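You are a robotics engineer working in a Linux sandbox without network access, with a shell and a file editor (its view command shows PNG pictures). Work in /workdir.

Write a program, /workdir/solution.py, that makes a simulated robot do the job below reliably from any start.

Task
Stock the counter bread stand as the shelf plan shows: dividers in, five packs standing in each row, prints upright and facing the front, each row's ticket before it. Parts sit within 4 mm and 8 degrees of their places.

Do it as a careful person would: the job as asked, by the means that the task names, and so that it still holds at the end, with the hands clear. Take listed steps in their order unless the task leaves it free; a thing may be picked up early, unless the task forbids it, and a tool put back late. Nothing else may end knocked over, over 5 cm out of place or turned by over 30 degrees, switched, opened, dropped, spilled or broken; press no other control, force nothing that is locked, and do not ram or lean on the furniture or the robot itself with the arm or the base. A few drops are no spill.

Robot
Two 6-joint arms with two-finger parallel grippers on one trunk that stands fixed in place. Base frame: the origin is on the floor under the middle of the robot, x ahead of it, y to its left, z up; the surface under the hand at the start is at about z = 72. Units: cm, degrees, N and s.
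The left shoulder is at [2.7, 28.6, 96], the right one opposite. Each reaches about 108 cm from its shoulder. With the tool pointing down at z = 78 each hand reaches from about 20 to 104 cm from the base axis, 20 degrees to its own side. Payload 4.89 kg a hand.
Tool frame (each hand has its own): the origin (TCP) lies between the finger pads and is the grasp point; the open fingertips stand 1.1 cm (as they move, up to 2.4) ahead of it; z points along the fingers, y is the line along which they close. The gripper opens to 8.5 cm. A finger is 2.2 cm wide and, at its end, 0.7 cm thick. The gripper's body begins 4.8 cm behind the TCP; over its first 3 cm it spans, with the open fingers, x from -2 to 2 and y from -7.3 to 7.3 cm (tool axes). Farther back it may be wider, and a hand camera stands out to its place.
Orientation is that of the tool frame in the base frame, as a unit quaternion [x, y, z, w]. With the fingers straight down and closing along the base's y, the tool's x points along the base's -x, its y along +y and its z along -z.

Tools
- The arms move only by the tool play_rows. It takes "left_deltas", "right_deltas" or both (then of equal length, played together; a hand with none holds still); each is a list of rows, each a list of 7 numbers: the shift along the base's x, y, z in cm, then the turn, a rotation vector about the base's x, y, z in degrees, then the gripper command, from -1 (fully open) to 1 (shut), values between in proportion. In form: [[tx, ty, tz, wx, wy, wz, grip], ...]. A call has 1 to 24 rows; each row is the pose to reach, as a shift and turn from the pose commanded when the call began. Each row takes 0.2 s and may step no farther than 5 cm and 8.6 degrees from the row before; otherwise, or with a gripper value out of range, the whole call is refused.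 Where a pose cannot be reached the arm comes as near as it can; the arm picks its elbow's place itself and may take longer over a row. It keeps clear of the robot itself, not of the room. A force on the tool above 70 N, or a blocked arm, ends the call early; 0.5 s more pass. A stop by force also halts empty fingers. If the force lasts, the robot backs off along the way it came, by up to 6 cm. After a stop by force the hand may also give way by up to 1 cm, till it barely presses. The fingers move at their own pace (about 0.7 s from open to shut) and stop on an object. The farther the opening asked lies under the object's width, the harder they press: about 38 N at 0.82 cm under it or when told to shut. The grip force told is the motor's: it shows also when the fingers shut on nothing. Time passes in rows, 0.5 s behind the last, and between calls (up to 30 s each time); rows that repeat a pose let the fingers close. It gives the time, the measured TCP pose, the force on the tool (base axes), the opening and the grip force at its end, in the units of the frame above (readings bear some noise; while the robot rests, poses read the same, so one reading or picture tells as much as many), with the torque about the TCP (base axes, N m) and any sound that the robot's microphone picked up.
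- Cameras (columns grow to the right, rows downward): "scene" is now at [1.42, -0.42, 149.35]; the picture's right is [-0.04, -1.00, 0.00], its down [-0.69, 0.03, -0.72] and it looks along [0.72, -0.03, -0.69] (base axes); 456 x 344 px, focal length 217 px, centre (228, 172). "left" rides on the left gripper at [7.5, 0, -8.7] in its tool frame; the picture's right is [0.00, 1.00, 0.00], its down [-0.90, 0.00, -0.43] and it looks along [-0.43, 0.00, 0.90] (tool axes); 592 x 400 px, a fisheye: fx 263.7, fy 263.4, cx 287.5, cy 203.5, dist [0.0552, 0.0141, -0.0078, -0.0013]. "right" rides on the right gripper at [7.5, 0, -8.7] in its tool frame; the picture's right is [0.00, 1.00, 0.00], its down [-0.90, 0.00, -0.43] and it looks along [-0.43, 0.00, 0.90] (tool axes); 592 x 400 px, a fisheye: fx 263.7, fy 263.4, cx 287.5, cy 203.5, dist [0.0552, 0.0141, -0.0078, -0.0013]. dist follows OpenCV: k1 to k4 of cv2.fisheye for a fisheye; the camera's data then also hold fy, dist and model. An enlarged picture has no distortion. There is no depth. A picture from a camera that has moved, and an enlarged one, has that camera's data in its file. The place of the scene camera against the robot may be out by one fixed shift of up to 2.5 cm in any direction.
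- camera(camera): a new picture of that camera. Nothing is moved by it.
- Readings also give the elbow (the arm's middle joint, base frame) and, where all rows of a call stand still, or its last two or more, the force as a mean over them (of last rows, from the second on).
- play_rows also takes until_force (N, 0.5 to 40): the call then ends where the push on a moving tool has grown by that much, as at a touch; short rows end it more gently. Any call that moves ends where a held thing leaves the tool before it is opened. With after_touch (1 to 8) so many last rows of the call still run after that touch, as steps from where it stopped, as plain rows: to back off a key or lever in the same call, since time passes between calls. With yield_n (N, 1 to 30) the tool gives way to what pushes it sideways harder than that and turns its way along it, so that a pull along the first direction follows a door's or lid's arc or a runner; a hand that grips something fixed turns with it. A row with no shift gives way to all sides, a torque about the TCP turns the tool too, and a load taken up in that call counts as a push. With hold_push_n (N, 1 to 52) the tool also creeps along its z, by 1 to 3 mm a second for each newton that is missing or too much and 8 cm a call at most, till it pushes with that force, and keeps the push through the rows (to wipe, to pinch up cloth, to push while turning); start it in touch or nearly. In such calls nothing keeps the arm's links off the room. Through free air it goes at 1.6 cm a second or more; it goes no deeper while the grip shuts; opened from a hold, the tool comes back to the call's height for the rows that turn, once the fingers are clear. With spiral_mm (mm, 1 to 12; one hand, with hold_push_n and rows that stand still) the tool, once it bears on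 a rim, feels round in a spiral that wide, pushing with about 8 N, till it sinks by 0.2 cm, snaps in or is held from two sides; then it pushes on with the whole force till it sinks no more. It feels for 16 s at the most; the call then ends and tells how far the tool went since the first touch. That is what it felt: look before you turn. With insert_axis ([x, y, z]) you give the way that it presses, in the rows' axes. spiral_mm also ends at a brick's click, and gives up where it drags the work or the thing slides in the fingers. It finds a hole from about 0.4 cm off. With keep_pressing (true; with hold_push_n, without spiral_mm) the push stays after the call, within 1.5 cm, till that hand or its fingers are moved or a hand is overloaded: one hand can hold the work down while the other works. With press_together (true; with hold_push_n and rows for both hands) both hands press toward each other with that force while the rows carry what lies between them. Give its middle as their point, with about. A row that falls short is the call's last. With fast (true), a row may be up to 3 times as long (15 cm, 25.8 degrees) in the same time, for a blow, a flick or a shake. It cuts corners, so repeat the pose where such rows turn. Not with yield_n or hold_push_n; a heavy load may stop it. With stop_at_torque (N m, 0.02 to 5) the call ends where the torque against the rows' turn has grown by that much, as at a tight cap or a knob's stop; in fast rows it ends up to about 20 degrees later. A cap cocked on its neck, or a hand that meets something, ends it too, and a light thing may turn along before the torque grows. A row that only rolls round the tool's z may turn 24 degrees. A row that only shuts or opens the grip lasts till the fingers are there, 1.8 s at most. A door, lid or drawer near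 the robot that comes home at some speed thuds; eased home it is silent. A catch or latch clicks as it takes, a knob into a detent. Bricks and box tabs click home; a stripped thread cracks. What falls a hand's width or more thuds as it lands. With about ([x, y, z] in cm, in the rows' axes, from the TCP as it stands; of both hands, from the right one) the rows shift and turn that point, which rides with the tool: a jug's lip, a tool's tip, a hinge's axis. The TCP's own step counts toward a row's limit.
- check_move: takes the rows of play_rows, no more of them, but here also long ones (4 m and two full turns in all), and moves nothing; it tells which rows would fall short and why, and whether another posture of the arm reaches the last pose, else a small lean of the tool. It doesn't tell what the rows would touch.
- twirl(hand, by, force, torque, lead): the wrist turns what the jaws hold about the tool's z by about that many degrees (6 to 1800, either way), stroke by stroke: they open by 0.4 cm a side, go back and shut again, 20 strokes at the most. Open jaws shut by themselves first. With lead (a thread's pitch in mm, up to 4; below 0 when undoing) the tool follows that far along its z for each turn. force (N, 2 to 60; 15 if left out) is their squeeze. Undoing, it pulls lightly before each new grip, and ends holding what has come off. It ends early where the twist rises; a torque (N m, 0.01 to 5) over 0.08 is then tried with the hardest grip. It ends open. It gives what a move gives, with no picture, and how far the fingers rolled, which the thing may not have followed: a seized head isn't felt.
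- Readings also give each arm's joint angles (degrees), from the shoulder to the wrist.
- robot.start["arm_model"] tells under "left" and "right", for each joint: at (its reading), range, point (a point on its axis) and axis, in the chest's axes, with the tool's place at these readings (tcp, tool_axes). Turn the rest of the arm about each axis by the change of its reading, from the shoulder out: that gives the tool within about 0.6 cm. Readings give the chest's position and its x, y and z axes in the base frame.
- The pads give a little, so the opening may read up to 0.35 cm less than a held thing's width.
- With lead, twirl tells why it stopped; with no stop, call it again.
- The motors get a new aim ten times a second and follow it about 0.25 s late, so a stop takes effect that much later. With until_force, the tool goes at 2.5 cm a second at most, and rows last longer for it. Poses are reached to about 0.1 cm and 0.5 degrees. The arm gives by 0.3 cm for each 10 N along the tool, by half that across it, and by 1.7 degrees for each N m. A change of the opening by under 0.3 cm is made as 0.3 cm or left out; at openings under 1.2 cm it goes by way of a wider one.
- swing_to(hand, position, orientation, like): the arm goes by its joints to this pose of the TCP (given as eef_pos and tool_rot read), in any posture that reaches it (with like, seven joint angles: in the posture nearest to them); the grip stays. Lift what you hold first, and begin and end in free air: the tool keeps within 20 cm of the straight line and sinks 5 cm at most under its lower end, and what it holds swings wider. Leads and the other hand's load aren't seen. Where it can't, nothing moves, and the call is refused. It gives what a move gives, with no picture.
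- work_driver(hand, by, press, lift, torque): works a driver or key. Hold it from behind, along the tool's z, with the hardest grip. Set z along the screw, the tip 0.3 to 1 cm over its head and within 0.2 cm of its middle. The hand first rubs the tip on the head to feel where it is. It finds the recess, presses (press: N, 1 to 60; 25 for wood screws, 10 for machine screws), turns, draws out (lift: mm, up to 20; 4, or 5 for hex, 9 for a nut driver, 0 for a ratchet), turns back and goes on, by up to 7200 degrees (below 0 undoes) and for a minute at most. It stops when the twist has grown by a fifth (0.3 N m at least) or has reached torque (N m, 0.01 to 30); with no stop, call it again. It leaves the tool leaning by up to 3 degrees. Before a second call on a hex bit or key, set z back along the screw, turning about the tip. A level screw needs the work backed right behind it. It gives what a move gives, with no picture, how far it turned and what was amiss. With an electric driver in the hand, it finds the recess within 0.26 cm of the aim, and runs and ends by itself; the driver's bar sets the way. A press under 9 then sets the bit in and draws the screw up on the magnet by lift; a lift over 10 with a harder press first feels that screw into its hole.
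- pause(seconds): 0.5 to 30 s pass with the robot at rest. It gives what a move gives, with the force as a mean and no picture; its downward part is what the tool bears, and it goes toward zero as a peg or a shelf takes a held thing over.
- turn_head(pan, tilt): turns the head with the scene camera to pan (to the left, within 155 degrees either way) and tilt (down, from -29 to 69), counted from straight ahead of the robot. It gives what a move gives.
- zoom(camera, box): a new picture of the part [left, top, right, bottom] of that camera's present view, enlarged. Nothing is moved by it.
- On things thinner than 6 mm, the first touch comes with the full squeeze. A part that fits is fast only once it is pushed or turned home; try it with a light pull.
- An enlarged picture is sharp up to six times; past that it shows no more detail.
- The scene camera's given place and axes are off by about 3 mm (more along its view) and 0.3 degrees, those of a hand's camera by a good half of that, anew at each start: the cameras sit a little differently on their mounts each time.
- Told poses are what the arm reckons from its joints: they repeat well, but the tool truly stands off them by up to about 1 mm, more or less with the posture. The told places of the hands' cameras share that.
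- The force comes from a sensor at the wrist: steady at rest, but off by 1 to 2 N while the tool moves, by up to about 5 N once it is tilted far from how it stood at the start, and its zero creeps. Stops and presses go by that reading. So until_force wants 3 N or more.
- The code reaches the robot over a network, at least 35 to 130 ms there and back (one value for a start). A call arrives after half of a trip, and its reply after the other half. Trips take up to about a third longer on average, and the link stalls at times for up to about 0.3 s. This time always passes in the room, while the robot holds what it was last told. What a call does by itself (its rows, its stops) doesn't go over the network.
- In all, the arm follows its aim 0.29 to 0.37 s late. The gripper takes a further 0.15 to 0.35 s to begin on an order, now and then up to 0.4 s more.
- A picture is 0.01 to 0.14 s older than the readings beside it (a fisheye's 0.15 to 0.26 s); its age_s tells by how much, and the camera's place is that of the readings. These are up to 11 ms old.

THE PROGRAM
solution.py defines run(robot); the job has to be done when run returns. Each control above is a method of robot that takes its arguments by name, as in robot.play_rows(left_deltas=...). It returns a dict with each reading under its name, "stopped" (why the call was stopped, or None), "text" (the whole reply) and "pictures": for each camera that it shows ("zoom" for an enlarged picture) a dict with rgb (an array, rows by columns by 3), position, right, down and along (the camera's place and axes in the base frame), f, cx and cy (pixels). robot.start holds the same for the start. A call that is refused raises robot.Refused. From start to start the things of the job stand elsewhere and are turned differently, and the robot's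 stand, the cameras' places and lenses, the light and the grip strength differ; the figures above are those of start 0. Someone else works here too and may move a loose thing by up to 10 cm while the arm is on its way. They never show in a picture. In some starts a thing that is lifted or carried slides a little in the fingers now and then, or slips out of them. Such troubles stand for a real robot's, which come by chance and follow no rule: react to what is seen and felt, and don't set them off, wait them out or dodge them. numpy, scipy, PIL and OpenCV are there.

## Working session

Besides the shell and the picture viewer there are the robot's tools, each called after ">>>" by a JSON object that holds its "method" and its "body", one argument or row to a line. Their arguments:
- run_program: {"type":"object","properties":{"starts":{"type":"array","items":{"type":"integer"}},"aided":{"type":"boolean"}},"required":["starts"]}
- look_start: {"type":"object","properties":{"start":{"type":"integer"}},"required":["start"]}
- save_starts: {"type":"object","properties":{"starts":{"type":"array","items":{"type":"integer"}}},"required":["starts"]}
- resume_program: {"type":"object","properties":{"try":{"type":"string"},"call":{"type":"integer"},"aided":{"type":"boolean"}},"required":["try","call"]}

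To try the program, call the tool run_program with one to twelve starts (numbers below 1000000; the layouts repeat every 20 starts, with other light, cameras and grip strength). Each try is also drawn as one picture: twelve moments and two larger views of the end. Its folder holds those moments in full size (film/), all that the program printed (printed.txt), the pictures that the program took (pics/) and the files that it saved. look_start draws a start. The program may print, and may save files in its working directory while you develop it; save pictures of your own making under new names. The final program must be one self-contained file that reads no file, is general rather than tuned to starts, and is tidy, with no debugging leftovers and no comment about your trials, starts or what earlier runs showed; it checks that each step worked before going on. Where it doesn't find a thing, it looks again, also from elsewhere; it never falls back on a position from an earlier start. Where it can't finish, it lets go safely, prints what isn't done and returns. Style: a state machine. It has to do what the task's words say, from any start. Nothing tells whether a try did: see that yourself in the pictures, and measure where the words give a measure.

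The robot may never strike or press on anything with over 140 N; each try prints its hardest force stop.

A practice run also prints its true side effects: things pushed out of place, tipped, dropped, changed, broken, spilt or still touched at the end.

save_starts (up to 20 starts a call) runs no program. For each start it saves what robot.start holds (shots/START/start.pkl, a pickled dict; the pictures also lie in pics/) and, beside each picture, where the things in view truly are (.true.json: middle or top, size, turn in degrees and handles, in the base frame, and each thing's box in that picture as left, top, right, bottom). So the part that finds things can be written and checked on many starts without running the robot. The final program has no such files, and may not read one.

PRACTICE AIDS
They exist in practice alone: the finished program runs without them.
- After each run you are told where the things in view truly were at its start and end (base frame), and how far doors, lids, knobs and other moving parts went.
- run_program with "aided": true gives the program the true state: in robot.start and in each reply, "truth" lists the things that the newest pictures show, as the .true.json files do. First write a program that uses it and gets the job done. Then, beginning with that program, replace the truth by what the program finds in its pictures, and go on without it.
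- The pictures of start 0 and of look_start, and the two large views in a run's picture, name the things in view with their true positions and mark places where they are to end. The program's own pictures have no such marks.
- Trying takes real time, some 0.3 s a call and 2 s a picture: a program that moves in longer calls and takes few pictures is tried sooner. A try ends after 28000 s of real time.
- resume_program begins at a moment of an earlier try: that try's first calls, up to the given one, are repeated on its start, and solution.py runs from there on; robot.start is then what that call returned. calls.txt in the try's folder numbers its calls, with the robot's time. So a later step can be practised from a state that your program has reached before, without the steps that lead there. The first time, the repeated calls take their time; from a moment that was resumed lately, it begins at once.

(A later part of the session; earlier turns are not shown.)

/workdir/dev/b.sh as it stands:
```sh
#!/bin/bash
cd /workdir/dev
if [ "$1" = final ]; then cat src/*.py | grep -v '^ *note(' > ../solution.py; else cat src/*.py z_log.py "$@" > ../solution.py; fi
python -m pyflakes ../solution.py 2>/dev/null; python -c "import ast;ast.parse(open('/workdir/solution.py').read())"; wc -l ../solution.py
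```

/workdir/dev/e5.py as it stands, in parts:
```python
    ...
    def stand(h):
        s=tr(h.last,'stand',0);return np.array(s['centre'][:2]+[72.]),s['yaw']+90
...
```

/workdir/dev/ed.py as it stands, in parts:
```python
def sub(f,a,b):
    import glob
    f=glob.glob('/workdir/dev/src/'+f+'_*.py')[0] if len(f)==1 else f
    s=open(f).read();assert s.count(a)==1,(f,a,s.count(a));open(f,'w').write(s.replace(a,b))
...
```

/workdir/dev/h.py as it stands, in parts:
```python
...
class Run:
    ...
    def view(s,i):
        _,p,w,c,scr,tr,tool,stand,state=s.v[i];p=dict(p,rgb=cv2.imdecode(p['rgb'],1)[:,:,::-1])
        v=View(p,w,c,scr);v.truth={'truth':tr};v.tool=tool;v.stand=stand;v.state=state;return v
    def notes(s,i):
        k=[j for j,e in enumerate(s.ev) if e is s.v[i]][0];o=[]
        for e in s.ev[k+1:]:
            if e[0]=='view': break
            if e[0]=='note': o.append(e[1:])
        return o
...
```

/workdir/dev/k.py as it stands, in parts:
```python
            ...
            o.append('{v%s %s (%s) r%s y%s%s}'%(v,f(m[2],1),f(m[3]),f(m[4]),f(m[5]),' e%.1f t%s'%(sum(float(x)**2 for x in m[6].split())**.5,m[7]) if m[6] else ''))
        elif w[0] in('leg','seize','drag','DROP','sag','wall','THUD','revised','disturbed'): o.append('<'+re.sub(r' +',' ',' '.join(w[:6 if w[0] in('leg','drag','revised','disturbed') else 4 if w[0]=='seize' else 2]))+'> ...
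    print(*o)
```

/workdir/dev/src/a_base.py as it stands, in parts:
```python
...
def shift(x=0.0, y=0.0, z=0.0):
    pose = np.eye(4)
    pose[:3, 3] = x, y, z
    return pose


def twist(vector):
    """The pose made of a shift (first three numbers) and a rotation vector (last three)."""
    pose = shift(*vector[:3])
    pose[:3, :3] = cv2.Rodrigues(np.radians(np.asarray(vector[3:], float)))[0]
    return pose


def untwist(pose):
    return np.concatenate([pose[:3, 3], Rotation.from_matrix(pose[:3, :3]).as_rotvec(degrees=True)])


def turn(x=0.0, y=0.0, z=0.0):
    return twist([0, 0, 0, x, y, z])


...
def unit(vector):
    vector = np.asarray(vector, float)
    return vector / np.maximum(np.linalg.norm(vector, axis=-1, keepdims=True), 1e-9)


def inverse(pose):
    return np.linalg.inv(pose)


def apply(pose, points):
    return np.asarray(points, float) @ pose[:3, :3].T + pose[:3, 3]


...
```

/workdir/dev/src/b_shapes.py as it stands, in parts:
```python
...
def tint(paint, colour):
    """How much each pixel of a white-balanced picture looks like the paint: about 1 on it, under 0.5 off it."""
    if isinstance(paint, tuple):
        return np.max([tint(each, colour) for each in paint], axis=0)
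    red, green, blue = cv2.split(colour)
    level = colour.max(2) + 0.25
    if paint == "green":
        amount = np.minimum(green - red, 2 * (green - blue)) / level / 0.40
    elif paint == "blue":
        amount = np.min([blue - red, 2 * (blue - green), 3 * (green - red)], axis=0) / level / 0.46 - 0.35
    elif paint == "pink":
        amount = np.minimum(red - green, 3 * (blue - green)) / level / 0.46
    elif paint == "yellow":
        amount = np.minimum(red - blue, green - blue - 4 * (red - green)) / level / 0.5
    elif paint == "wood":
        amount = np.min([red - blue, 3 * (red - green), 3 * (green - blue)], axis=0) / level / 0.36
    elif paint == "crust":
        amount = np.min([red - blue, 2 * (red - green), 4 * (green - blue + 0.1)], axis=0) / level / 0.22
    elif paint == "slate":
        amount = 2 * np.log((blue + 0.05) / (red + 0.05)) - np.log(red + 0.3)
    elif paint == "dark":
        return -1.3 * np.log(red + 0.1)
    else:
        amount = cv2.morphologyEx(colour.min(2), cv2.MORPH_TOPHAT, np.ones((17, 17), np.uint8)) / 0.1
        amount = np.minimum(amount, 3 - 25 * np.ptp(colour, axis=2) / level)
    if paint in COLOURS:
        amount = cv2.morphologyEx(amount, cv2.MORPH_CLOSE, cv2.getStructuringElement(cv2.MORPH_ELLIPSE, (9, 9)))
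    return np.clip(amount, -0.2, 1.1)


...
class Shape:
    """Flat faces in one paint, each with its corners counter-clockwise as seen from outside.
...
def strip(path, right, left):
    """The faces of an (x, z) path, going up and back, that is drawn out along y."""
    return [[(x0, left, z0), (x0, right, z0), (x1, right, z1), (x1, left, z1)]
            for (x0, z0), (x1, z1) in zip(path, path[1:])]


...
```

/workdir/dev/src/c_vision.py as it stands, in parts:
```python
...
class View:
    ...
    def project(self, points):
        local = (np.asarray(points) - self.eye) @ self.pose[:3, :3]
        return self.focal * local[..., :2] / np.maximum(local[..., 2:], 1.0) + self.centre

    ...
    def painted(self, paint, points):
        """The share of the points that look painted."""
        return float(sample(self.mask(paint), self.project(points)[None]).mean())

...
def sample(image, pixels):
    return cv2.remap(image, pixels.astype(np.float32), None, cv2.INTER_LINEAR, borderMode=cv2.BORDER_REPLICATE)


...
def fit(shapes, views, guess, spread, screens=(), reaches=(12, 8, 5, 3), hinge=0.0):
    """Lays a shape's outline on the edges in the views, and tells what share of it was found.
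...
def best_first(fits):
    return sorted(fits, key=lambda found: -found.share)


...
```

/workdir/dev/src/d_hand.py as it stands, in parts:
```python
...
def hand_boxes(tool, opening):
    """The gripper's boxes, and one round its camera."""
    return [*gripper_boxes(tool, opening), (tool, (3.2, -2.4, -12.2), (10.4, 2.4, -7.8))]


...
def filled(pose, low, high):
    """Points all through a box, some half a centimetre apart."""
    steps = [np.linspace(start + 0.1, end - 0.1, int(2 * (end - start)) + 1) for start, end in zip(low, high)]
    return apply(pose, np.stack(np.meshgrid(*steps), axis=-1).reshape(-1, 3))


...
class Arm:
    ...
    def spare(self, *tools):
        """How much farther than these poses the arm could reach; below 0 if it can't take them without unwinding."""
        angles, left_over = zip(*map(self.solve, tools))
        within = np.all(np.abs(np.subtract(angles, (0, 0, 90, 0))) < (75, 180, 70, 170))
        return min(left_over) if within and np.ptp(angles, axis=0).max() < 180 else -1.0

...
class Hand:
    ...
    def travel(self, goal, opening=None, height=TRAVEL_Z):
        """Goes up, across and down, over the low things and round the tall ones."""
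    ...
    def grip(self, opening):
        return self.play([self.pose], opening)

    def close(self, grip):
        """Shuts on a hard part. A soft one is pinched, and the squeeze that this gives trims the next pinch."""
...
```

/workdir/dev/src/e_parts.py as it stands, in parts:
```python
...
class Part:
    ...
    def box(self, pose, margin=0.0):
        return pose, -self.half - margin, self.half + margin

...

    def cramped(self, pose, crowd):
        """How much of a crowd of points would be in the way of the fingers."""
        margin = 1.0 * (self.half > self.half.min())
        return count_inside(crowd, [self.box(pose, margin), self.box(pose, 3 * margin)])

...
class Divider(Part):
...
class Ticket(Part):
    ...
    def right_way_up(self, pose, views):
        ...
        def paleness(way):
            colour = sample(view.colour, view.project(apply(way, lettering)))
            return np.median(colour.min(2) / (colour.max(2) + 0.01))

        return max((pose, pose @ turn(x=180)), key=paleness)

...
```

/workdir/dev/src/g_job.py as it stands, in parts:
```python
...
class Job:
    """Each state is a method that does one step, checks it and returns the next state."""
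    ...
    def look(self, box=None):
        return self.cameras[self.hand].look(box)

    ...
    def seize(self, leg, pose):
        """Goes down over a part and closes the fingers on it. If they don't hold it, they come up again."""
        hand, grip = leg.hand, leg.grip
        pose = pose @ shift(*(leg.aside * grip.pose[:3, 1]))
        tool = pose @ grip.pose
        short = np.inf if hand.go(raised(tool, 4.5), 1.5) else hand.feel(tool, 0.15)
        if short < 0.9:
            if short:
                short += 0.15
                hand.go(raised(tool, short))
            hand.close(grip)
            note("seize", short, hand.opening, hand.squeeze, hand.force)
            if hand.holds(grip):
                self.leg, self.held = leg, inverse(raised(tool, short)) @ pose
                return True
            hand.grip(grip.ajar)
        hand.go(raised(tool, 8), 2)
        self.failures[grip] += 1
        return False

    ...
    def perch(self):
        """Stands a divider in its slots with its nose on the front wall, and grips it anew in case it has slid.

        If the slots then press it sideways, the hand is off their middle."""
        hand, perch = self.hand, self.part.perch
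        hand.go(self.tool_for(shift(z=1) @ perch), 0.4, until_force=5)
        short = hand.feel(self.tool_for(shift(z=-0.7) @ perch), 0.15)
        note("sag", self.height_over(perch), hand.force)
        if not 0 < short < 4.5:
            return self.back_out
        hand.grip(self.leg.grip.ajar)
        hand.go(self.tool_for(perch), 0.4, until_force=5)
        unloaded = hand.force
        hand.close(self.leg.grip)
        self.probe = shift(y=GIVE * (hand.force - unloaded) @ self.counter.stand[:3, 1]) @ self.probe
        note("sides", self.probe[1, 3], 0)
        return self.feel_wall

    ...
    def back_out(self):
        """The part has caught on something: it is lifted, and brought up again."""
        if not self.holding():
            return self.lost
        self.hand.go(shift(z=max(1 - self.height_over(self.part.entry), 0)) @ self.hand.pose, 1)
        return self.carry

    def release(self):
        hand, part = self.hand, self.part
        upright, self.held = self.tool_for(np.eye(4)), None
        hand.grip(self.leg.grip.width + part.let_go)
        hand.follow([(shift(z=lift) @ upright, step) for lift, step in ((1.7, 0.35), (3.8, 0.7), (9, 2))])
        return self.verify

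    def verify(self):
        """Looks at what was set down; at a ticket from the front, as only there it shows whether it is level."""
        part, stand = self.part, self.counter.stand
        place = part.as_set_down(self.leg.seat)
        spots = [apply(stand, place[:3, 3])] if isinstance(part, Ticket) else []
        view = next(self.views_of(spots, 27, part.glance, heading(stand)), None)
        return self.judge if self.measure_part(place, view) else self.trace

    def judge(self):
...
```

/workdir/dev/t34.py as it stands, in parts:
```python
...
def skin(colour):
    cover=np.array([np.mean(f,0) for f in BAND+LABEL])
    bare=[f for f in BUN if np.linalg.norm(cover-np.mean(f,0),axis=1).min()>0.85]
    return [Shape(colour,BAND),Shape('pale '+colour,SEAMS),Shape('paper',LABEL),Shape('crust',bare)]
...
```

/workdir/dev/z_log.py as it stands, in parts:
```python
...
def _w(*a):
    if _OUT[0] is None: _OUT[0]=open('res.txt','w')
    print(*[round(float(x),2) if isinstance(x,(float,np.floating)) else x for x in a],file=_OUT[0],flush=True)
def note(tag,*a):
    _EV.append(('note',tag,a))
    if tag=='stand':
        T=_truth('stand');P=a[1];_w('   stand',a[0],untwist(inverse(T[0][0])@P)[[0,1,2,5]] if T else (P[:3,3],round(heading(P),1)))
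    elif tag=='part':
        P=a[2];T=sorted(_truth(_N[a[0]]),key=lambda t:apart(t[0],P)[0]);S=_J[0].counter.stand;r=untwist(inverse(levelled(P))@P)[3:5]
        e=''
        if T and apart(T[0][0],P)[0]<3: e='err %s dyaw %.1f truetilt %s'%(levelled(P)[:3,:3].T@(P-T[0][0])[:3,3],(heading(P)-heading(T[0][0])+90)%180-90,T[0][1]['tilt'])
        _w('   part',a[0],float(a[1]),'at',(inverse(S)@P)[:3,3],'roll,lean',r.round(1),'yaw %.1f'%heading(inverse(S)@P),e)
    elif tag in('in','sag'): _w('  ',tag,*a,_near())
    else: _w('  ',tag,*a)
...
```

```bash
cd /workdir/dev; sed -n '/^class Run/,$p' h.py; cat > t81.py <<'E'
exec(open('/workdir/dev/h.py').read())
D=Divider()
def tipped(view,guess):
    def score(p):
        pose=guess@shift(z=0.8)@turn(y=p)@shift(z=-0.8)
        end=np.sign(apply(inverse(pose),view.eye)[0])
        a,b=(view.painted("white edge",apply(pose,[(end*(10.85+s*x),0,2.5) for x in np.linspace(0.1,2,12)])) for s in(-1,1))
        return a-b
    P=np.arange(-40,41,2);s=np.array([score(p) for p in P]);return P[s.argmax()],s.max()
top=Shape("white edge", strip([(-10.85, 2.5), (10.85, 2.5)], -0.16, 0.16),points=12)
for d in sorted(glob.glob('/workdir/runs/%s/log.pkl'%sys.argv[1])):
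    R=Run(d.split('/')[3]);o=[]
    for i in range(45):
        try: n=R.notes(i)
        except Exception: break
        for tag,a in n:
            if tag=='part' and a[0]=='divider':
                v=R.view(i)
                if v.state!='align' or len(o)>4: continue
                p,s=tipped(v,a[2])
                g=a[2]@shift(z=0.8)@turn(y=p)@shift(z=-0.8)
                f=fit([top],[v],g,[0.4,0.05,1,0,6,0.4],reaches=(24,12,6,4),hinge=0.8)
                e=untwist(inverse(a[2])@f.pose)
                sag=[x[0] for t,x in n if t=='sag']
                o.append('[%d p%d %.1f | x%.1f z%.1f p%.0f sag%.1f]'%(i,p,s,e[0],e[2],e[4],sag[0] if sag else 9))
    print(d.split('/')[3][4:],*o)
E
python t81.py '039*'; python t81.py '036*'
```

```text
class Run:
    def __init__(s,name):
        s.ev=pickle.load(open(glob.glob(f'/workdir/runs/{name}/log.pkl')[0],'rb'));s.v=[e for e in s.ev if e[0]=='view'];s.calls={e[1]:e[3] for e in s.ev if e[0]=='call'}
    def view(s,i):
        _,p,w,c,scr,tr,tool,stand,state=s.v[i];p=dict(p,rgb=cv2.imdecode(p['rgb'],1)[:,:,::-1])
        v=View(p,w,c,scr);v.truth={'truth':tr};v.tool=tool;v.stand=stand;v.state=state;return v
    def notes(s,i):
        k=[j for j,e in enumerate(s.ev) if e is s.v[i]][0];o=[]
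        for e in s.ev[k+1:]:
            if e[0]=='view': break
            if e[0]=='note': o.append(e[1:])
        return o
NAMES={'green':'soft roll pack','blue':'milk roll pack','pink':'bean roll pack'}
def packviews():
    "(tag, view, colour, true loose packs)"
    for r in ('015_start12','015_start1','015_start8','013_start7'):
        R=Run(r);first=None;done=collections.Counter()
        for i,e in enumerate(R.v):
            n=[x[1] for k in (i,i+1) if k<len(R.v) for x in R.notes(k) if x[0]=='part']
            if e[8] in('find','approach') and e[1]['f']<500 and (n and 'pack' in n[0][0] or r=='015_start1' and 90<i<97):
                v=R.view(i);c=n[0][0].split()[0] if n else 'blue';T=[t for t in truth(v.truth,NAMES[c]) if t[2,3]<76.5]
                if n and n[0][2][2,3]>76.5: continue
                if c=='pink':
                    if T: first=T[0]
                    if first is None: continue
                    T=[shift(*(5.17*k*levelled(first)[:3,0]))@first for k in range(5)];k=min(range(5),key=lambda k:apart(T[k],n[0][2])[0]);T=T[k:]
                if T: yield (r,i,e[8]),v,c,T
start103 [10 p-16 1.0 | x0.4 z0.7 p-6 sag0.2] [13 p-2 1.0 | x0.2 z0.3 p-0 sag-0.0]
start104 [10 p-2 1.0 | x0.1 z0.0 p-1 sag0.1] [13 p-2 1.0 | x0.0 z0.0 p-1 sag0.0]
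start74 [10 p-2 1.0 | x0.1 z0.1 p-2 sag-0.0] [14 p-4 1.0 | x0.1 z0.2 p-3 sag-0.0]
start75 [10 p-2 1.0 | x0.1 z0.1 p-2 sag-0.1] [13 p-4 1.0 | x0.1 z0.1 p-3 sag0.0]
start76 [10 p-4 1.0 | x0.1 z0.2 p-4 sag0.0] [13 p-6 1.0 | x0.1 z-0.0 p-6 sag0.5]
start77 [10 p-18 1.0 | x0.5 z1.3 p-13 sag0.1] [13 p-2 1.0 | x0.1 z0.2 p-1 sag-0.0]
start78 [10 p-4 1.0 | x0.1 z-0.1 p-4 sag0.5] [14 p-2 1.0 | x0.1 z0.1 p-2 sag0.0]
start79 [10 p-4 1.0 | x0.1 z0.1 p-4 sag-0.0] [13 p-4 1.0 | x0.1 z0.1 p-4 sag0.0]
start80 [10 p-4 1.0 | x0.1 z0.1 p-4 sag0.1] [14 p-6 1.0 | x0.1 z-0.1 p-6 sag0.7] [15 p-20 1.0 | x0.3 z-0.1 p-19 sag4.6] [16 p-26 0.6 | x0.1 z-0.2 p-22 sag4.5] [17 p28 0.6 | x-0.4 z-1.5 p22 sag4.8]
start81 [10 p-18 1.0 | x0.5 z1.2 p-13 sag-0.1] [13 p-2 1.0 | x0.1 z0.1 p-2 sag0.0]
start82 [10 p-4 1.0 | x0.1 z0.1 p-3 sag0.1] [13 p-4 1.0 | x0.1 z0.2 p-3 sag0.0]
start85 [10 p-4 1.0 | x0.1 z0.2 p-4 sag0.1] [13 p-2 1.0 | x0.1 z0.1 p-2 sag0.1]
start62 [10 p-6 1.0 | x0.1 z0.0 p-6 sag0.7] [13 p28 1.0 | x-0.4 z-1.1 p19 sag0.0]
start65 [10 p-2 1.0 | x0.1 z0.2 p-2 sag-0.0] [13 p-2 1.0 | x0.1 z0.2 p-2 sag-0.0]
start66 [10 p-16 1.0 | x0.2 z-0.2 p-16 sag3.0] [11 p-16 1.0 | x0.2 z-0.2 p-16 sag3.0] [12 p-16 1.0 | x0.2 z-0.2 p-16 sag3.0] [13 p-16 1.0 | x0.2 z-0.2 p-16 sag3.0]
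start67 [10 p-4 1.0 | x0.2 z0.2 p-2 sag0.1] [14 p-2 1.0 | x0.1 z0.2 p-1 sag-0.0]
start68 [10 p-2 1.0 | x0.1 z0.0 p-2 sag0.2] [13 p-2 1.0 | x0.1 z0.1 p-2 sag-0.0]
start69 [10 p-4 1.0 | x0.1 z0.1 p-4 sag0.1] [13 p-2 1.0 | x0.1 z0.1 p-2 sag0.0]
start70 [12 p-4 1.0 | x0.1 z0.0 p-3 sag0.1] [15 p-4 1.0 | x0.1 z0.0 p-3 sag0.1]
start71 [10 p-2 1.0 | x0.0 z0.1 p-2 sag-0.0] [13 p-4 1.0 | x0.1 z0.0 p-4 sag0.4]
start72 [10 p-10 1.0 | x0.2 z0.2 p-9 sag0.1] [13 p-4 1.0 | x0.1 z0.0 p-4 sag0.0]
start73 [10 p-4 1.0 | x0.1 z0.1 p-3 sag0.2] [13 p-2 1.0 | x0.1 z0.1 p-1 sag0.0]
start83 [12 p8 1.0 | x0.1 z-0.1 p5 sag0.1] [16 p-2 1.0 | x0.1 z0.1 p-1 sag0.1]
start84 [10 p-10 1.0 | x0.1 z0.3 p-7 sag0.1] [11 p-2 1.0 | x0.0 z-0.0 p-1 sag-0.1] [12 p-2 1.0 | x0.0 z-0.0 p-2 sag0.1] [15 p-4 1.0 | x0.1 z-0.2 p-4 sag0.3]
```

```bash
cd /workdir/dev; cat src/f_cameras.py; cat > t82.py <<'E'
exec(open('/workdir/dev/h.py').read())
L=[[(-0.2, y, z) for y in np.linspace(-1.2, 1.2, 13)] for z in (1.4, 1.6, 1.8)]
res=collections.defaultdict(list)
for d in sorted(glob.glob('/workdir/runs/03[0-9]*/log.pkl')+glob.glob('/workdir/runs/02[5-9]*/log.pkl')):
    try: R=Run(d.split('/')[3])
    except Exception: continue
    for i in range(len(R.v)):
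        st=R.v[i][8]
        if st not in('verify','trace','check_offer','find'): continue
        if st=='verify' and '039' not in d: continue
        for tag,a in R.notes(i):
            if tag=='part' and 'ticket' in a[0] and a[1]>(0.5 if st=='verify' else 7):
                V=[R.view(k) for k in ([i] if st=='verify' else range(i-2,i+1))];pose=a[2]
                v=min(V,key=lambda v:unit(apply(inverse(pose),v.eye))[0]);o=[]
                c=[sample(v.colour,v.project(apply(w,L))) for w in(pose,pose@turn(x=180))]
                for k in(0.01,0.3,1,10): p=[np.median(x.min(2)/(x.max(2)+k)) for x in c];o.append(np.log(p[0]/p[1]))
                if st=='verify': res[a[0]].append(o)
                else: print(d.split('/')[3],i,st,a[0],'%.2f'%unit(apply(inverse(pose),v.eye))[0],'up %.1f'%pose[2,2],np.array(o))
for k,o in res.items(): print(k,np.min(o,0),np.median(o,0))
E
python t82.py
```

```text
# ---------------------------------------------------------------- cameras

CLOSE, WIDE, WIDEST = [118, 33, 458, 373], [88, 0, 488, 400], [48, 0, 528, 400]


def white_point(pictures):
    """The colour of the counter top in the pictures."""
    top = np.array([(x, y, TABLE_Z) for x in range(52, 100) for y in range(-60, 60)], float)
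    views = [View(picture, 1.0, np.eye(4)) for picture in pictures]
    pixels = np.concatenate([sample(view.colour, view.project(top)[None])[0, view.shows(top)] for view in views])
    low, high = np.percentile(pixels.min(1), [75, 92])
    return np.median(pixels[(pixels.min(1) >= low) & (pixels.min(1) <= high)], axis=0)


class HandCamera:
    """The camera on a hand. Its true seat is found from where it sees the open finger pads."""

    def __init__(self, hand):
        self.hand = hand
        self.white, self.correction = None, np.eye(4)

    def shoot(self, box):
        return self.hand.link.call("zoom", camera=self.hand.side, box=box)["pictures"]["zoom"]

    def calibrate(self):
        """Moves the open hand to its rest; the brightest of the pictures on the way leaves only the fingers dark."""
        hand, pictures, seats = self.hand, [], []
        inward = -np.sign(hand.rest[1, 3])
        for forward, yaw in ((22, 25), (10, -20), (0, 0), (5, 45), (0, -45)):
            hand.travel(shift(x=forward) @ hand.rest @ turn(z=-inward * yaw), FULL_OPENING)
            pictures.append(self.shoot(CLOSE))
            seats.append(untwist(inverse(hand.pose) @ View(pictures[-1], 1.0, np.eye(4)).pose))
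            if len(pictures) < 3:
                continue
            self.white = white_point(pictures)
            blend = dict(pictures[0], rgb=np.max([picture["rgb"] for picture in pictures], axis=0))
            view = View(blend, self.white, np.eye(4), FINGER_BACKS)
            view.pose = twist(np.mean(seats, axis=0))
            pads = fit([OPEN_PADS], [view], np.eye(4), [0.2] * 6, reaches=(18, 10, 5, 3))
            if pads.share > 0.6:
                self.correction = inverse(view.pose) @ inverse(pads.pose) @ view.pose
                return

    def true_up(self, stand):
        """Looks at the stand before and after half a turn of the wrist, and aims the camera so that both agree."""
        hand, middle, fits = self.hand, stand[:3, 3] + 4 * UP, []
        over = hand.viewpoint(middle, 27, 13, 0)
        for roll in () if over is None else (-90, 90):
            hand.travel(over @ turn(z=roll), 0.0)
            fits.append(fit([STAND, SLOTS], [self.look()], stand, [0.3, 0.3, 0.04, 0, 0, 0.6]))
        if fits and min(found.share for found in fits) > 0.6:
            sideways = (fits[1].pose - fits[0].pose)[:3, 3] @ hand.pose[:3, 1] / 2
            aim = turn(x=np.degrees(sideways / apply(inverse(hand.pose), middle)[2]))
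            self.correction = inverse(CAMERA_ON_TOOL) @ aim @ CAMERA_ON_TOOL @ self.correction
            note("aim", sideways, fits[0].share, fits[1].share)

    def look(self, box=None):
        screens = gripper_boxes(self.hand.pose, self.hand.opening) + self.hand.tall_things
        return View(self.shoot(box or WIDE), self.white, self.correction, screens)


class SceneCamera:
    """The head camera. Its views are put together from enlarged tiles."""

    ZOOM = 4

    def __init__(self, link):
        self.link = link
        self.correction = np.eye(4)

    def look(self, points, screens=()):
        whole = self.link.call("camera", camera="scene")["pictures"]["scene"]
        plain = View(whole, 1.0, self.correction)
        tile = plain.size // self.ZOOM
        pixels = np.clip(plain.project(points), 0, plain.size)
        counts = np.maximum(np.ceil(np.ptp(pixels, axis=0) / tile), 1).astype(int)
        corner = np.clip((pixels.min(0) + pixels.max(0) - counts * tile) // 2, 0, plain.size - counts * tile)
        tiles = [[self.tile(corner + tile * (column, row), tile) for column in range(counts[0])]
                 for row in range(counts[1])]
        joined = dict(tiles[0][0], rgb=np.vstack([np.hstack([each["rgb"] for each in row]) for row in tiles]))
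        return View(joined, white_point([whole]), self.correction, screens)

    def tile(self, corner, size):
        box = [int(edge) for edge in (*corner, *(corner + size))]
        return self.link.call("zoom", camera="scene", box=box)["pictures"]["zoom"]

    def calibrate(self, view, stand):
        """Shifts the camera, and this view of it, so that it sees the stand where a hand has measured it."""
        seen = fit([STAND], [view], slide(STAND, view, stand, 5).pose, [1.5, 1.5, 1.5, 0, 0, 0.3])
        if seen.share > 0.7:
            change = inverse(view.pose) @ stand @ inverse(seen.pose) @ view.pose
            self.correction, view.pose = self.correction @ change, view.pose @ change


027_start11 74 trace green ticket 0.17 up -0.1 [0.4  0.36 0.31 0.22]
027_start11 83 trace pink ticket 0.20 up -0.7 [-0.27 -0.16 -0.04  0.13]
027_start11 86 trace pink ticket 0.27 up -0.0 [-0.25 -0.06  0.08  0.27]
027_start13 66 trace green ticket 0.74 up 0.0 [-0.   -0.01 -0.03 -0.04]
027_start13 69 check_offer green ticket -0.53 up 1.0 [-0.47 -0.55 -0.61 -0.66]
027_start13 80 trace pink ticket 0.75 up 0.0 [-0.08 -0.15 -0.22 -0.32]
027_start13 83 check_offer pink ticket -0.50 up -0.9 [-0.57 -0.61 -0.64 -0.68]
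027_start13 86 check_offer pink ticket -0.49 up -1.0 [0.37 0.37 0.37 0.37]
027_start13 89 check_offer pink ticket -0.51 up 0.9 [0.66 0.7  0.72 0.76]
027_start19 45 trace green ticket -0.73 up 1.0 [0.52 0.72 0.87 1.05]
027_start19 56 trace pink ticket 0.00 up 0.6 [-0.01 -0.01 -0.02 -0.03]
027_start5 133 trace green ticket 0.76 up 0.0 [-0.03 -0.03 -0.04 -0.04]
027_start5 136 check_offer green ticket -0.53 up 1.0 [-0.33 -0.41 -0.47 -0.55]
027_start5 148 trace pink ticket 0.79 up 0.1 [-0.01 -0.01 -0.01 -0.01]
027_start5 151 check_offer pink ticket -0.50 up -1.0 [0.28 0.29 0.29 0.31]
027_start5 154 check_offer pink ticket -0.50 up -0.9 [-0.35 -0.39 -0.44 -0.5 ]
027_start5 157 check_offer pink ticket -0.53 up -1.0 [0.33 0.34 0.35 0.38]
027_start5 160 check_offer pink ticket -0.51 up -0.9 [-0.33 -0.36 -0.41 -0.47]
029_start11 103 trace green ticket -0.68 up 1.0 [0.61 0.78 0.91 1.05]
029_start11 107 trace green ticket -0.69 up -1.0 [-0.12 -0.44 -0.69 -0.93]
029_start11 116 trace pink ticket 0.56 up 0.1 [ 0.32  0.02 -0.24 -0.53]
029_start11 119 trace pink ticket 0.75 up 0.1 [0.52 0.48 0.43 0.36]
029_start13 90 trace green ticket 0.71 up 0.0 [-0.02 -0.04 -0.04 -0.06]
029_start13 93 check_offer green ticket -0.54 up -0.9 [-0.59 -0.73 -0.85 -1.01]
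029_start13 104 trace pink ticket -0.88 up 0.2 [0.32 0.34 0.36 0.38]
029_start13 107 check_offer pink ticket -0.47 up -1.0 [-0.42 -0.54 -0.6  -0.67]
029_start5 108 trace green ticket -0.78 up -1.0 [-0.5  -0.5  -0.5  -0.51]
029_start5 119 trace pink ticket -0.95 up -0.0 [0.51 0.53 0.55 0.59]
029_start5 122 check_offer pink ticket -0.46 up -1.0 [-0.09 -0.13 -0.16 -0.18]
030_start40 93 trace blue ticket -0.65 up -1.0 [0.94 0.95 0.96 0.98]
030_start43 127 trace blue ticket -0.62 up -1.0 [-0.35 -0.37 -0.39 -0.45]
030_start44 103 trace blue ticket -0.86 up 0.1 [1.   1.03 1.05 1.09]
030_start44 106 check_offer blue ticket -0.48 up -1.0 [-0.29 -0.47 -0.61 -0.68]
032_start11 92 trace green ticket 0.76 up 0.0 [ 0.01  0.   -0.   -0.01]
032_start11 95 check_offer green ticket -0.53 up -1.0 [0.33 0.4  0.48 0.54]
032_start11 98 check_offer green ticket -0.55 up -0.9 [-0.43 -0.5  -0.58 -0.67]
032_start11 143 find blue ticket 0.49 up -0.4 [-0.23 -0.24 -0.18 -0.1 ]
032_start11 146 trace blue ticket 0.29 up -0.6 [-0.76 -0.79 -0.82 -0.86]
032_start11 149 trace blue ticket 0.30 up -0.1 [-0.94 -0.93 -0.91 -0.93]
032_start11 152 trace blue ticket 0.32 up -0.0 [-0.86 -0.86 -0.86 -0.86]
032_start11 155 trace blue ticket 0.29 up 0.5 [0.75 0.78 0.8  0.84]
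032_start11 158 trace blue ticket 0.28 up -0.5 [-0.6  -0.63 -0.66 -0.72]
032_start11 161 trace blue ticket 0.29 up 0.5 [0.73 0.75 0.77 0.82]
032_start11 164 trace blue ticket 0.28 up 0.5 [0.69 0.72 0.75 0.79]
032_start11 167 trace blue ticket 0.28 up -0.5 [-0.69 -0.74 -0.77 -0.81]
032_start11 170 trace blue ticket 0.28 up -0.5 [-0.67 -0.69 -0.72 -0.78]
032_start11 173 trace blue ticket 0.28 up -0.5 [-0.67 -0.7  -0.72 -0.77]
032_start11 176 trace blue ticket 0.28 up 0.5 [0.74 0.77 0.78 0.84]
032_start11 179 trace blue ticket 0.29 up 0.5 [0.74 0.77 0.8  0.84]
032_start11 182 trace blue ticket 0.27 up -0.5 [-0.63 -0.67 -0.71 -0.77]
032_start11 185 trace blue ticket 0.28 up 0.5 [0.69 0.73 0.76 0.8 ]
032_start11 188 trace blue ticket 0.28 up -0.5 [-0.69 -0.73 -0.77 -0.81]
032_start11 191 trace blue ticket 0.30 up -0.5 [-0.67 -0.71 -0.75 -0.8 ]
032_start11 194 trace blue ticket 0.28 up -0.5 [-0.76 -0.8  -0.81 -0.85]
032_start11 197 trace blue ticket 0.30 up -0.5 [-0.71 -0.75 -0.8  -0.85]
032_start11 200 trace blue ticket 0.28 up -0.5 [-0.79 -0.81 -0.82 -0.83]
032_start11 205 trace pink ticket 0.63 up 0.1 [0.53 0.37 0.22 0.07]
032_start11 207 trace pink ticket 0.45 up 0.4 [0.08 0.55 0.83 1.05]
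032_start11 210 trace pink ticket 0.09 up 0.7 [0.25 0.16 0.08 0.01]
032_start11 213 trace pink ticket -0.02 up 0.8 [-0.    0.    0.01  0.01]
032_start11 216 trace pink ticket -0.01 up 0.8 [0.   0.01 0.01 0.  ]
032_start13 85 trace green ticket 0.71 up -0.0 [-0.   -0.01 -0.02 -0.03]
032_start13 88 check_offer green ticket -0.52 up -1.0 [0.48 0.56 0.63 0.69]
032_start13 91 check_offer green ticket -0.56 up -0.9 [-0.61 -0.76 -0.91 -1.03]
032_start13 98 trace blue ticket 0.77 up -0.0 [-0.02 -0.01 -0.    0.01]
032_start13 101 check_offer blue ticket -0.56 up -1.0 [-1.   -1.11 -1.19 -1.28]
032_start13 108 trace pink ticket -0.69 up -1.0 [-0.47 -0.55 -0.63 -0.74]
032_start19 81 trace green ticket 0.74 up 0.0 [-0.03  0.03  0.08  0.13]
032_start19 84 check_offer green ticket -0.53 up -1.0 [-0.59 -0.74 -0.87 -0.99]
032_start19 91 trace blue ticket -0.73 up -1.0 [-0.66 -0.74 -0.84 -0.97]
032_start19 98 trace pink ticket -0.73 up -1.0 [-0.36 -0.4  -0.46 -0.56]
032_start5 76 trace green ticket 0.77 up 0.0 [-0.02 -0.03 -0.03 -0.03]
032_start5 79 check_offer green ticket -0.53 up -0.9 [-0.3  -0.37 -0.44 -0.52]
032_start5 86 trace blue ticket 0.77 up 0.0 [-0.13 -0.14 -0.15 -0.17]
032_start5 89 check_offer blue ticket -0.56 up -1.0 [-0.41 -0.48 -0.54 -0.61]
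032_start5 96 trace pink ticket 0.77 up -0.0 [-0.04 -0.03 -0.02  0.01]
032_start5 99 check_offer pink ticket -0.53 up -1.0 [-0.26 -0.29 -0.34 -0.38]
033_start52 82 trace green ticket 0.64 up -0.4 [-0.12 -0.06 -0.    0.06]
033_start52 85 check_offer green ticket -0.58 up -1.0 [0.63 0.75 0.83 0.92]
033_start52 88 check_offer green ticket -0.60 up -0.9 [-0.58 -0.74 -0.85 -0.98]
033_start52 99 trace pink ticket -0.63 up -1.0 [-0.35 -0.42 -0.49 -0.56]
033_start56 85 trace green ticket -0.69 up -1.0 [-0.23 -0.51 -0.74 -0.96]
036_start83 135 trace pink ticket -0.58 up -1.0 [-0.36 -0.4  -0.45 -0.52]
039_start80 121 trace pink ticket -0.66 up -1.0 [ 0.1  -0.3  -0.63 -0.99]
039_start80 124 trace pink ticket -0.69 up -1.0 [ 0.01 -0.44 -0.77 -1.07]
039_start80 127 trace pink ticket -0.67 up -1.0 [ 0.05 -0.35 -0.69 -1.04]
039_start80 130 trace pink ticket -0.71 up -1.0 [ 0.08 -0.34 -0.66 -0.98]
039_start80 133 trace pink ticket -0.69 up -1.0 [ 0.02 -0.34 -0.68 -1.  ]
039_start80 136 trace pink ticket -0.69 up -1.0 [ 0.07 -0.36 -0.68 -0.99]
039_start80 139 check_offer pink ticket -0.39 up -0.7 [0.75 0.7  0.66 0.64]
green ticket [0.13 0.38 0.62 0.9 ] [0.19 0.54 0.82 1.11]
blue ticket [0.   0.36 0.64 0.92] [0.12 0.44 0.72 1.05]
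pink ticket [-0.13  0.2   0.51  0.84] [-0.08  0.35  0.64  1.06]
```

```bash
cd /workdir/dev; cat ed.py x7.py; cat > /tmp/e.py <<'E'
from ed import sub, between
sub('e','colour.min(2) / (colour.max(2) + 0.01))\n\n        return max((pose','colour.min(2) / (colour.max(2) + 1))\n\n        return max((pose')
sub('b','''    elif paint == "dark":
''','''    elif paint == "white":
        amount = 2 * colour.min(2) - 0.4
    elif paint == "dark":
''')
sub('e','''    def cramped(self, pose, crowd):
        """One free end is enough."""''','''    def fit_from_side(self, view, guess):
        """How it has slid and tipped between the pads."""
        guesses = [guess @ shift(z=-slid) @ turn(y=tipped) for slid in (0, 1.5) for tipped in range(-30, 31, 10)]
        return best_first(fit(self.skin.shapes, [view], each, [1.5, 0, 1.5, 0, 10, 0], reaches=(24, 12, 6, 3))
                          for each in guesses)[0]

    def cramped(self, pose, crowd):
        """One free end is enough."""''')
sub('g','''        if not 0 < short < 4.5:
            return self.back_out
        hand.grip(self.leg.grip.ajar)
''','''        if not 0 < short < 2.2:
            return self.back_out
        hand.grip(grip.ajar)
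        self.held = inverse(grip.pose) @ twist(untwist(grip.pose @ self.held) * [0, 1, 0, 1, 0, 1])
''')
sub('g','''        hand, perch = self.hand, self.part.perch
''','''        hand, grip, perch = self.hand, self.leg.grip, self.part.perch
''')
sub('g','''        hand.close(self.leg.grip)
        self.probe''','''        hand.close(grip)
        self.probe''')
sub('g','''@ self.hand.pose, 1)
        return self.carry

    def release''','''@ self.hand.pose, 1)
        return self.show if isinstance(self.part, Divider) else self.carry

    def show(self):
        """Turns a divider's face to the scene camera, with the dark stand behind it, to see how it is held."""
        hand, part = self.hand, self.part
        place = shift(*self.counter.stand[:3, 3]) @ shift(x=-13, z=17)
        tools = [place @ turn(z=yaw) @ inverse(self.held) for yaw in (-90, 90)]
        hand.travel(max(tools, key=lambda tool: hand.arm.spare(hand.pose, tool)))
        guess = hand.pose @ self.held
        view = self.scene.look(filled(*part.box(guess, 4)), hand_boxes(hand.pose, hand.opening))
        found = part.fit_from_side(view, guess)
        note("shown", found.share, untwist(inverse(guess) @ found.pose), guess, found.pose)
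        if found.share > 0.5:
            self.held = inverse(hand.pose) @ found.pose
        return self.carry

    def release''')
E
PYTHONPATH=. python /tmp/e.py
sed -i "s/    elif tag in('in','sag'): _w/    elif tag=='shown': _w('  ',tag,*a[:2])\n    elif tag in('in','sag'): _w/" z_log.py
sed -i "s/'revised','disturbed'): o.append/'revised','disturbed','shown','INJ'): o.append/; s/w\[:6 if w\[0\] in/w[:9 if w[0] in('shown','INJ') else 6 if w[0] in/" k.py
cat > x9.py <<'E'

# inject a displaced divider grip
_sz=Job.seize;_seen=set()
def _seize(s,leg,pose):
    k=len(s.counter.placed)
    if isinstance(s.part,Divider) and k not in _seen:
        _seen.add(k);r=np.random.default_rng(int(abs(pose[0,3])*1000))
        d=[r.uniform(-1.5,1.5),0,r.uniform(0,1.9),0,r.choice([-1,1,1])*r.uniform(6,24),0]
        _w('   INJ',untwist(inverse(twist(d))));pose=pose@twist(d)
    return _sz(s,leg,pose)
Job.seize=_seize
E
./b.sh x7.py x9.py
```

```text
def sub(f,a,b):
    import glob
    f=glob.glob('/workdir/dev/src/'+f+'_*.py')[0] if len(f)==1 else f
    s=open(f).read();assert s.count(a)==1,(f,a,s.count(a));open(f,'w').write(s.replace(a,b))
def between(f,a,b,new):
    import glob
    s=open(glob.glob('/workdir/dev/src/'+f+'_*.py')[0]).read();i=s.index(a);j=s.index(b,i);sub(f,s[i:j],new)

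_tasks=Counter.tasks
Counter.tasks=lambda s:_tasks(s)[:2]
Job.inspect=lambda s:None
_call=Link.call
def _lcall(s,c,**k):
    r=_call(s,c,**k)
    if _J[0].state in('enter','perch','feel_wall','feel_sides','insert','back_out','release'):
        S=_truth('stand');S=shift(*S[0][0][:3,3])@turn(z=heading(_J[0].counter.stand)) if S else _J[0].counter.stand
        H=inverse(S)@_J[0].hand.pose@inverse(_J[0].held if _J[0].held is not None else np.eye(4))
        _w('   T',_near(),'hand',H[:3,3],round(heading(H),1),_J[0].hand.force@S[:3,:3],np.array(_J[0].hand.reading('ft_torque'))@S[:3,:3])
    return r
Link.call=_lcall
2065 ../solution.py
```

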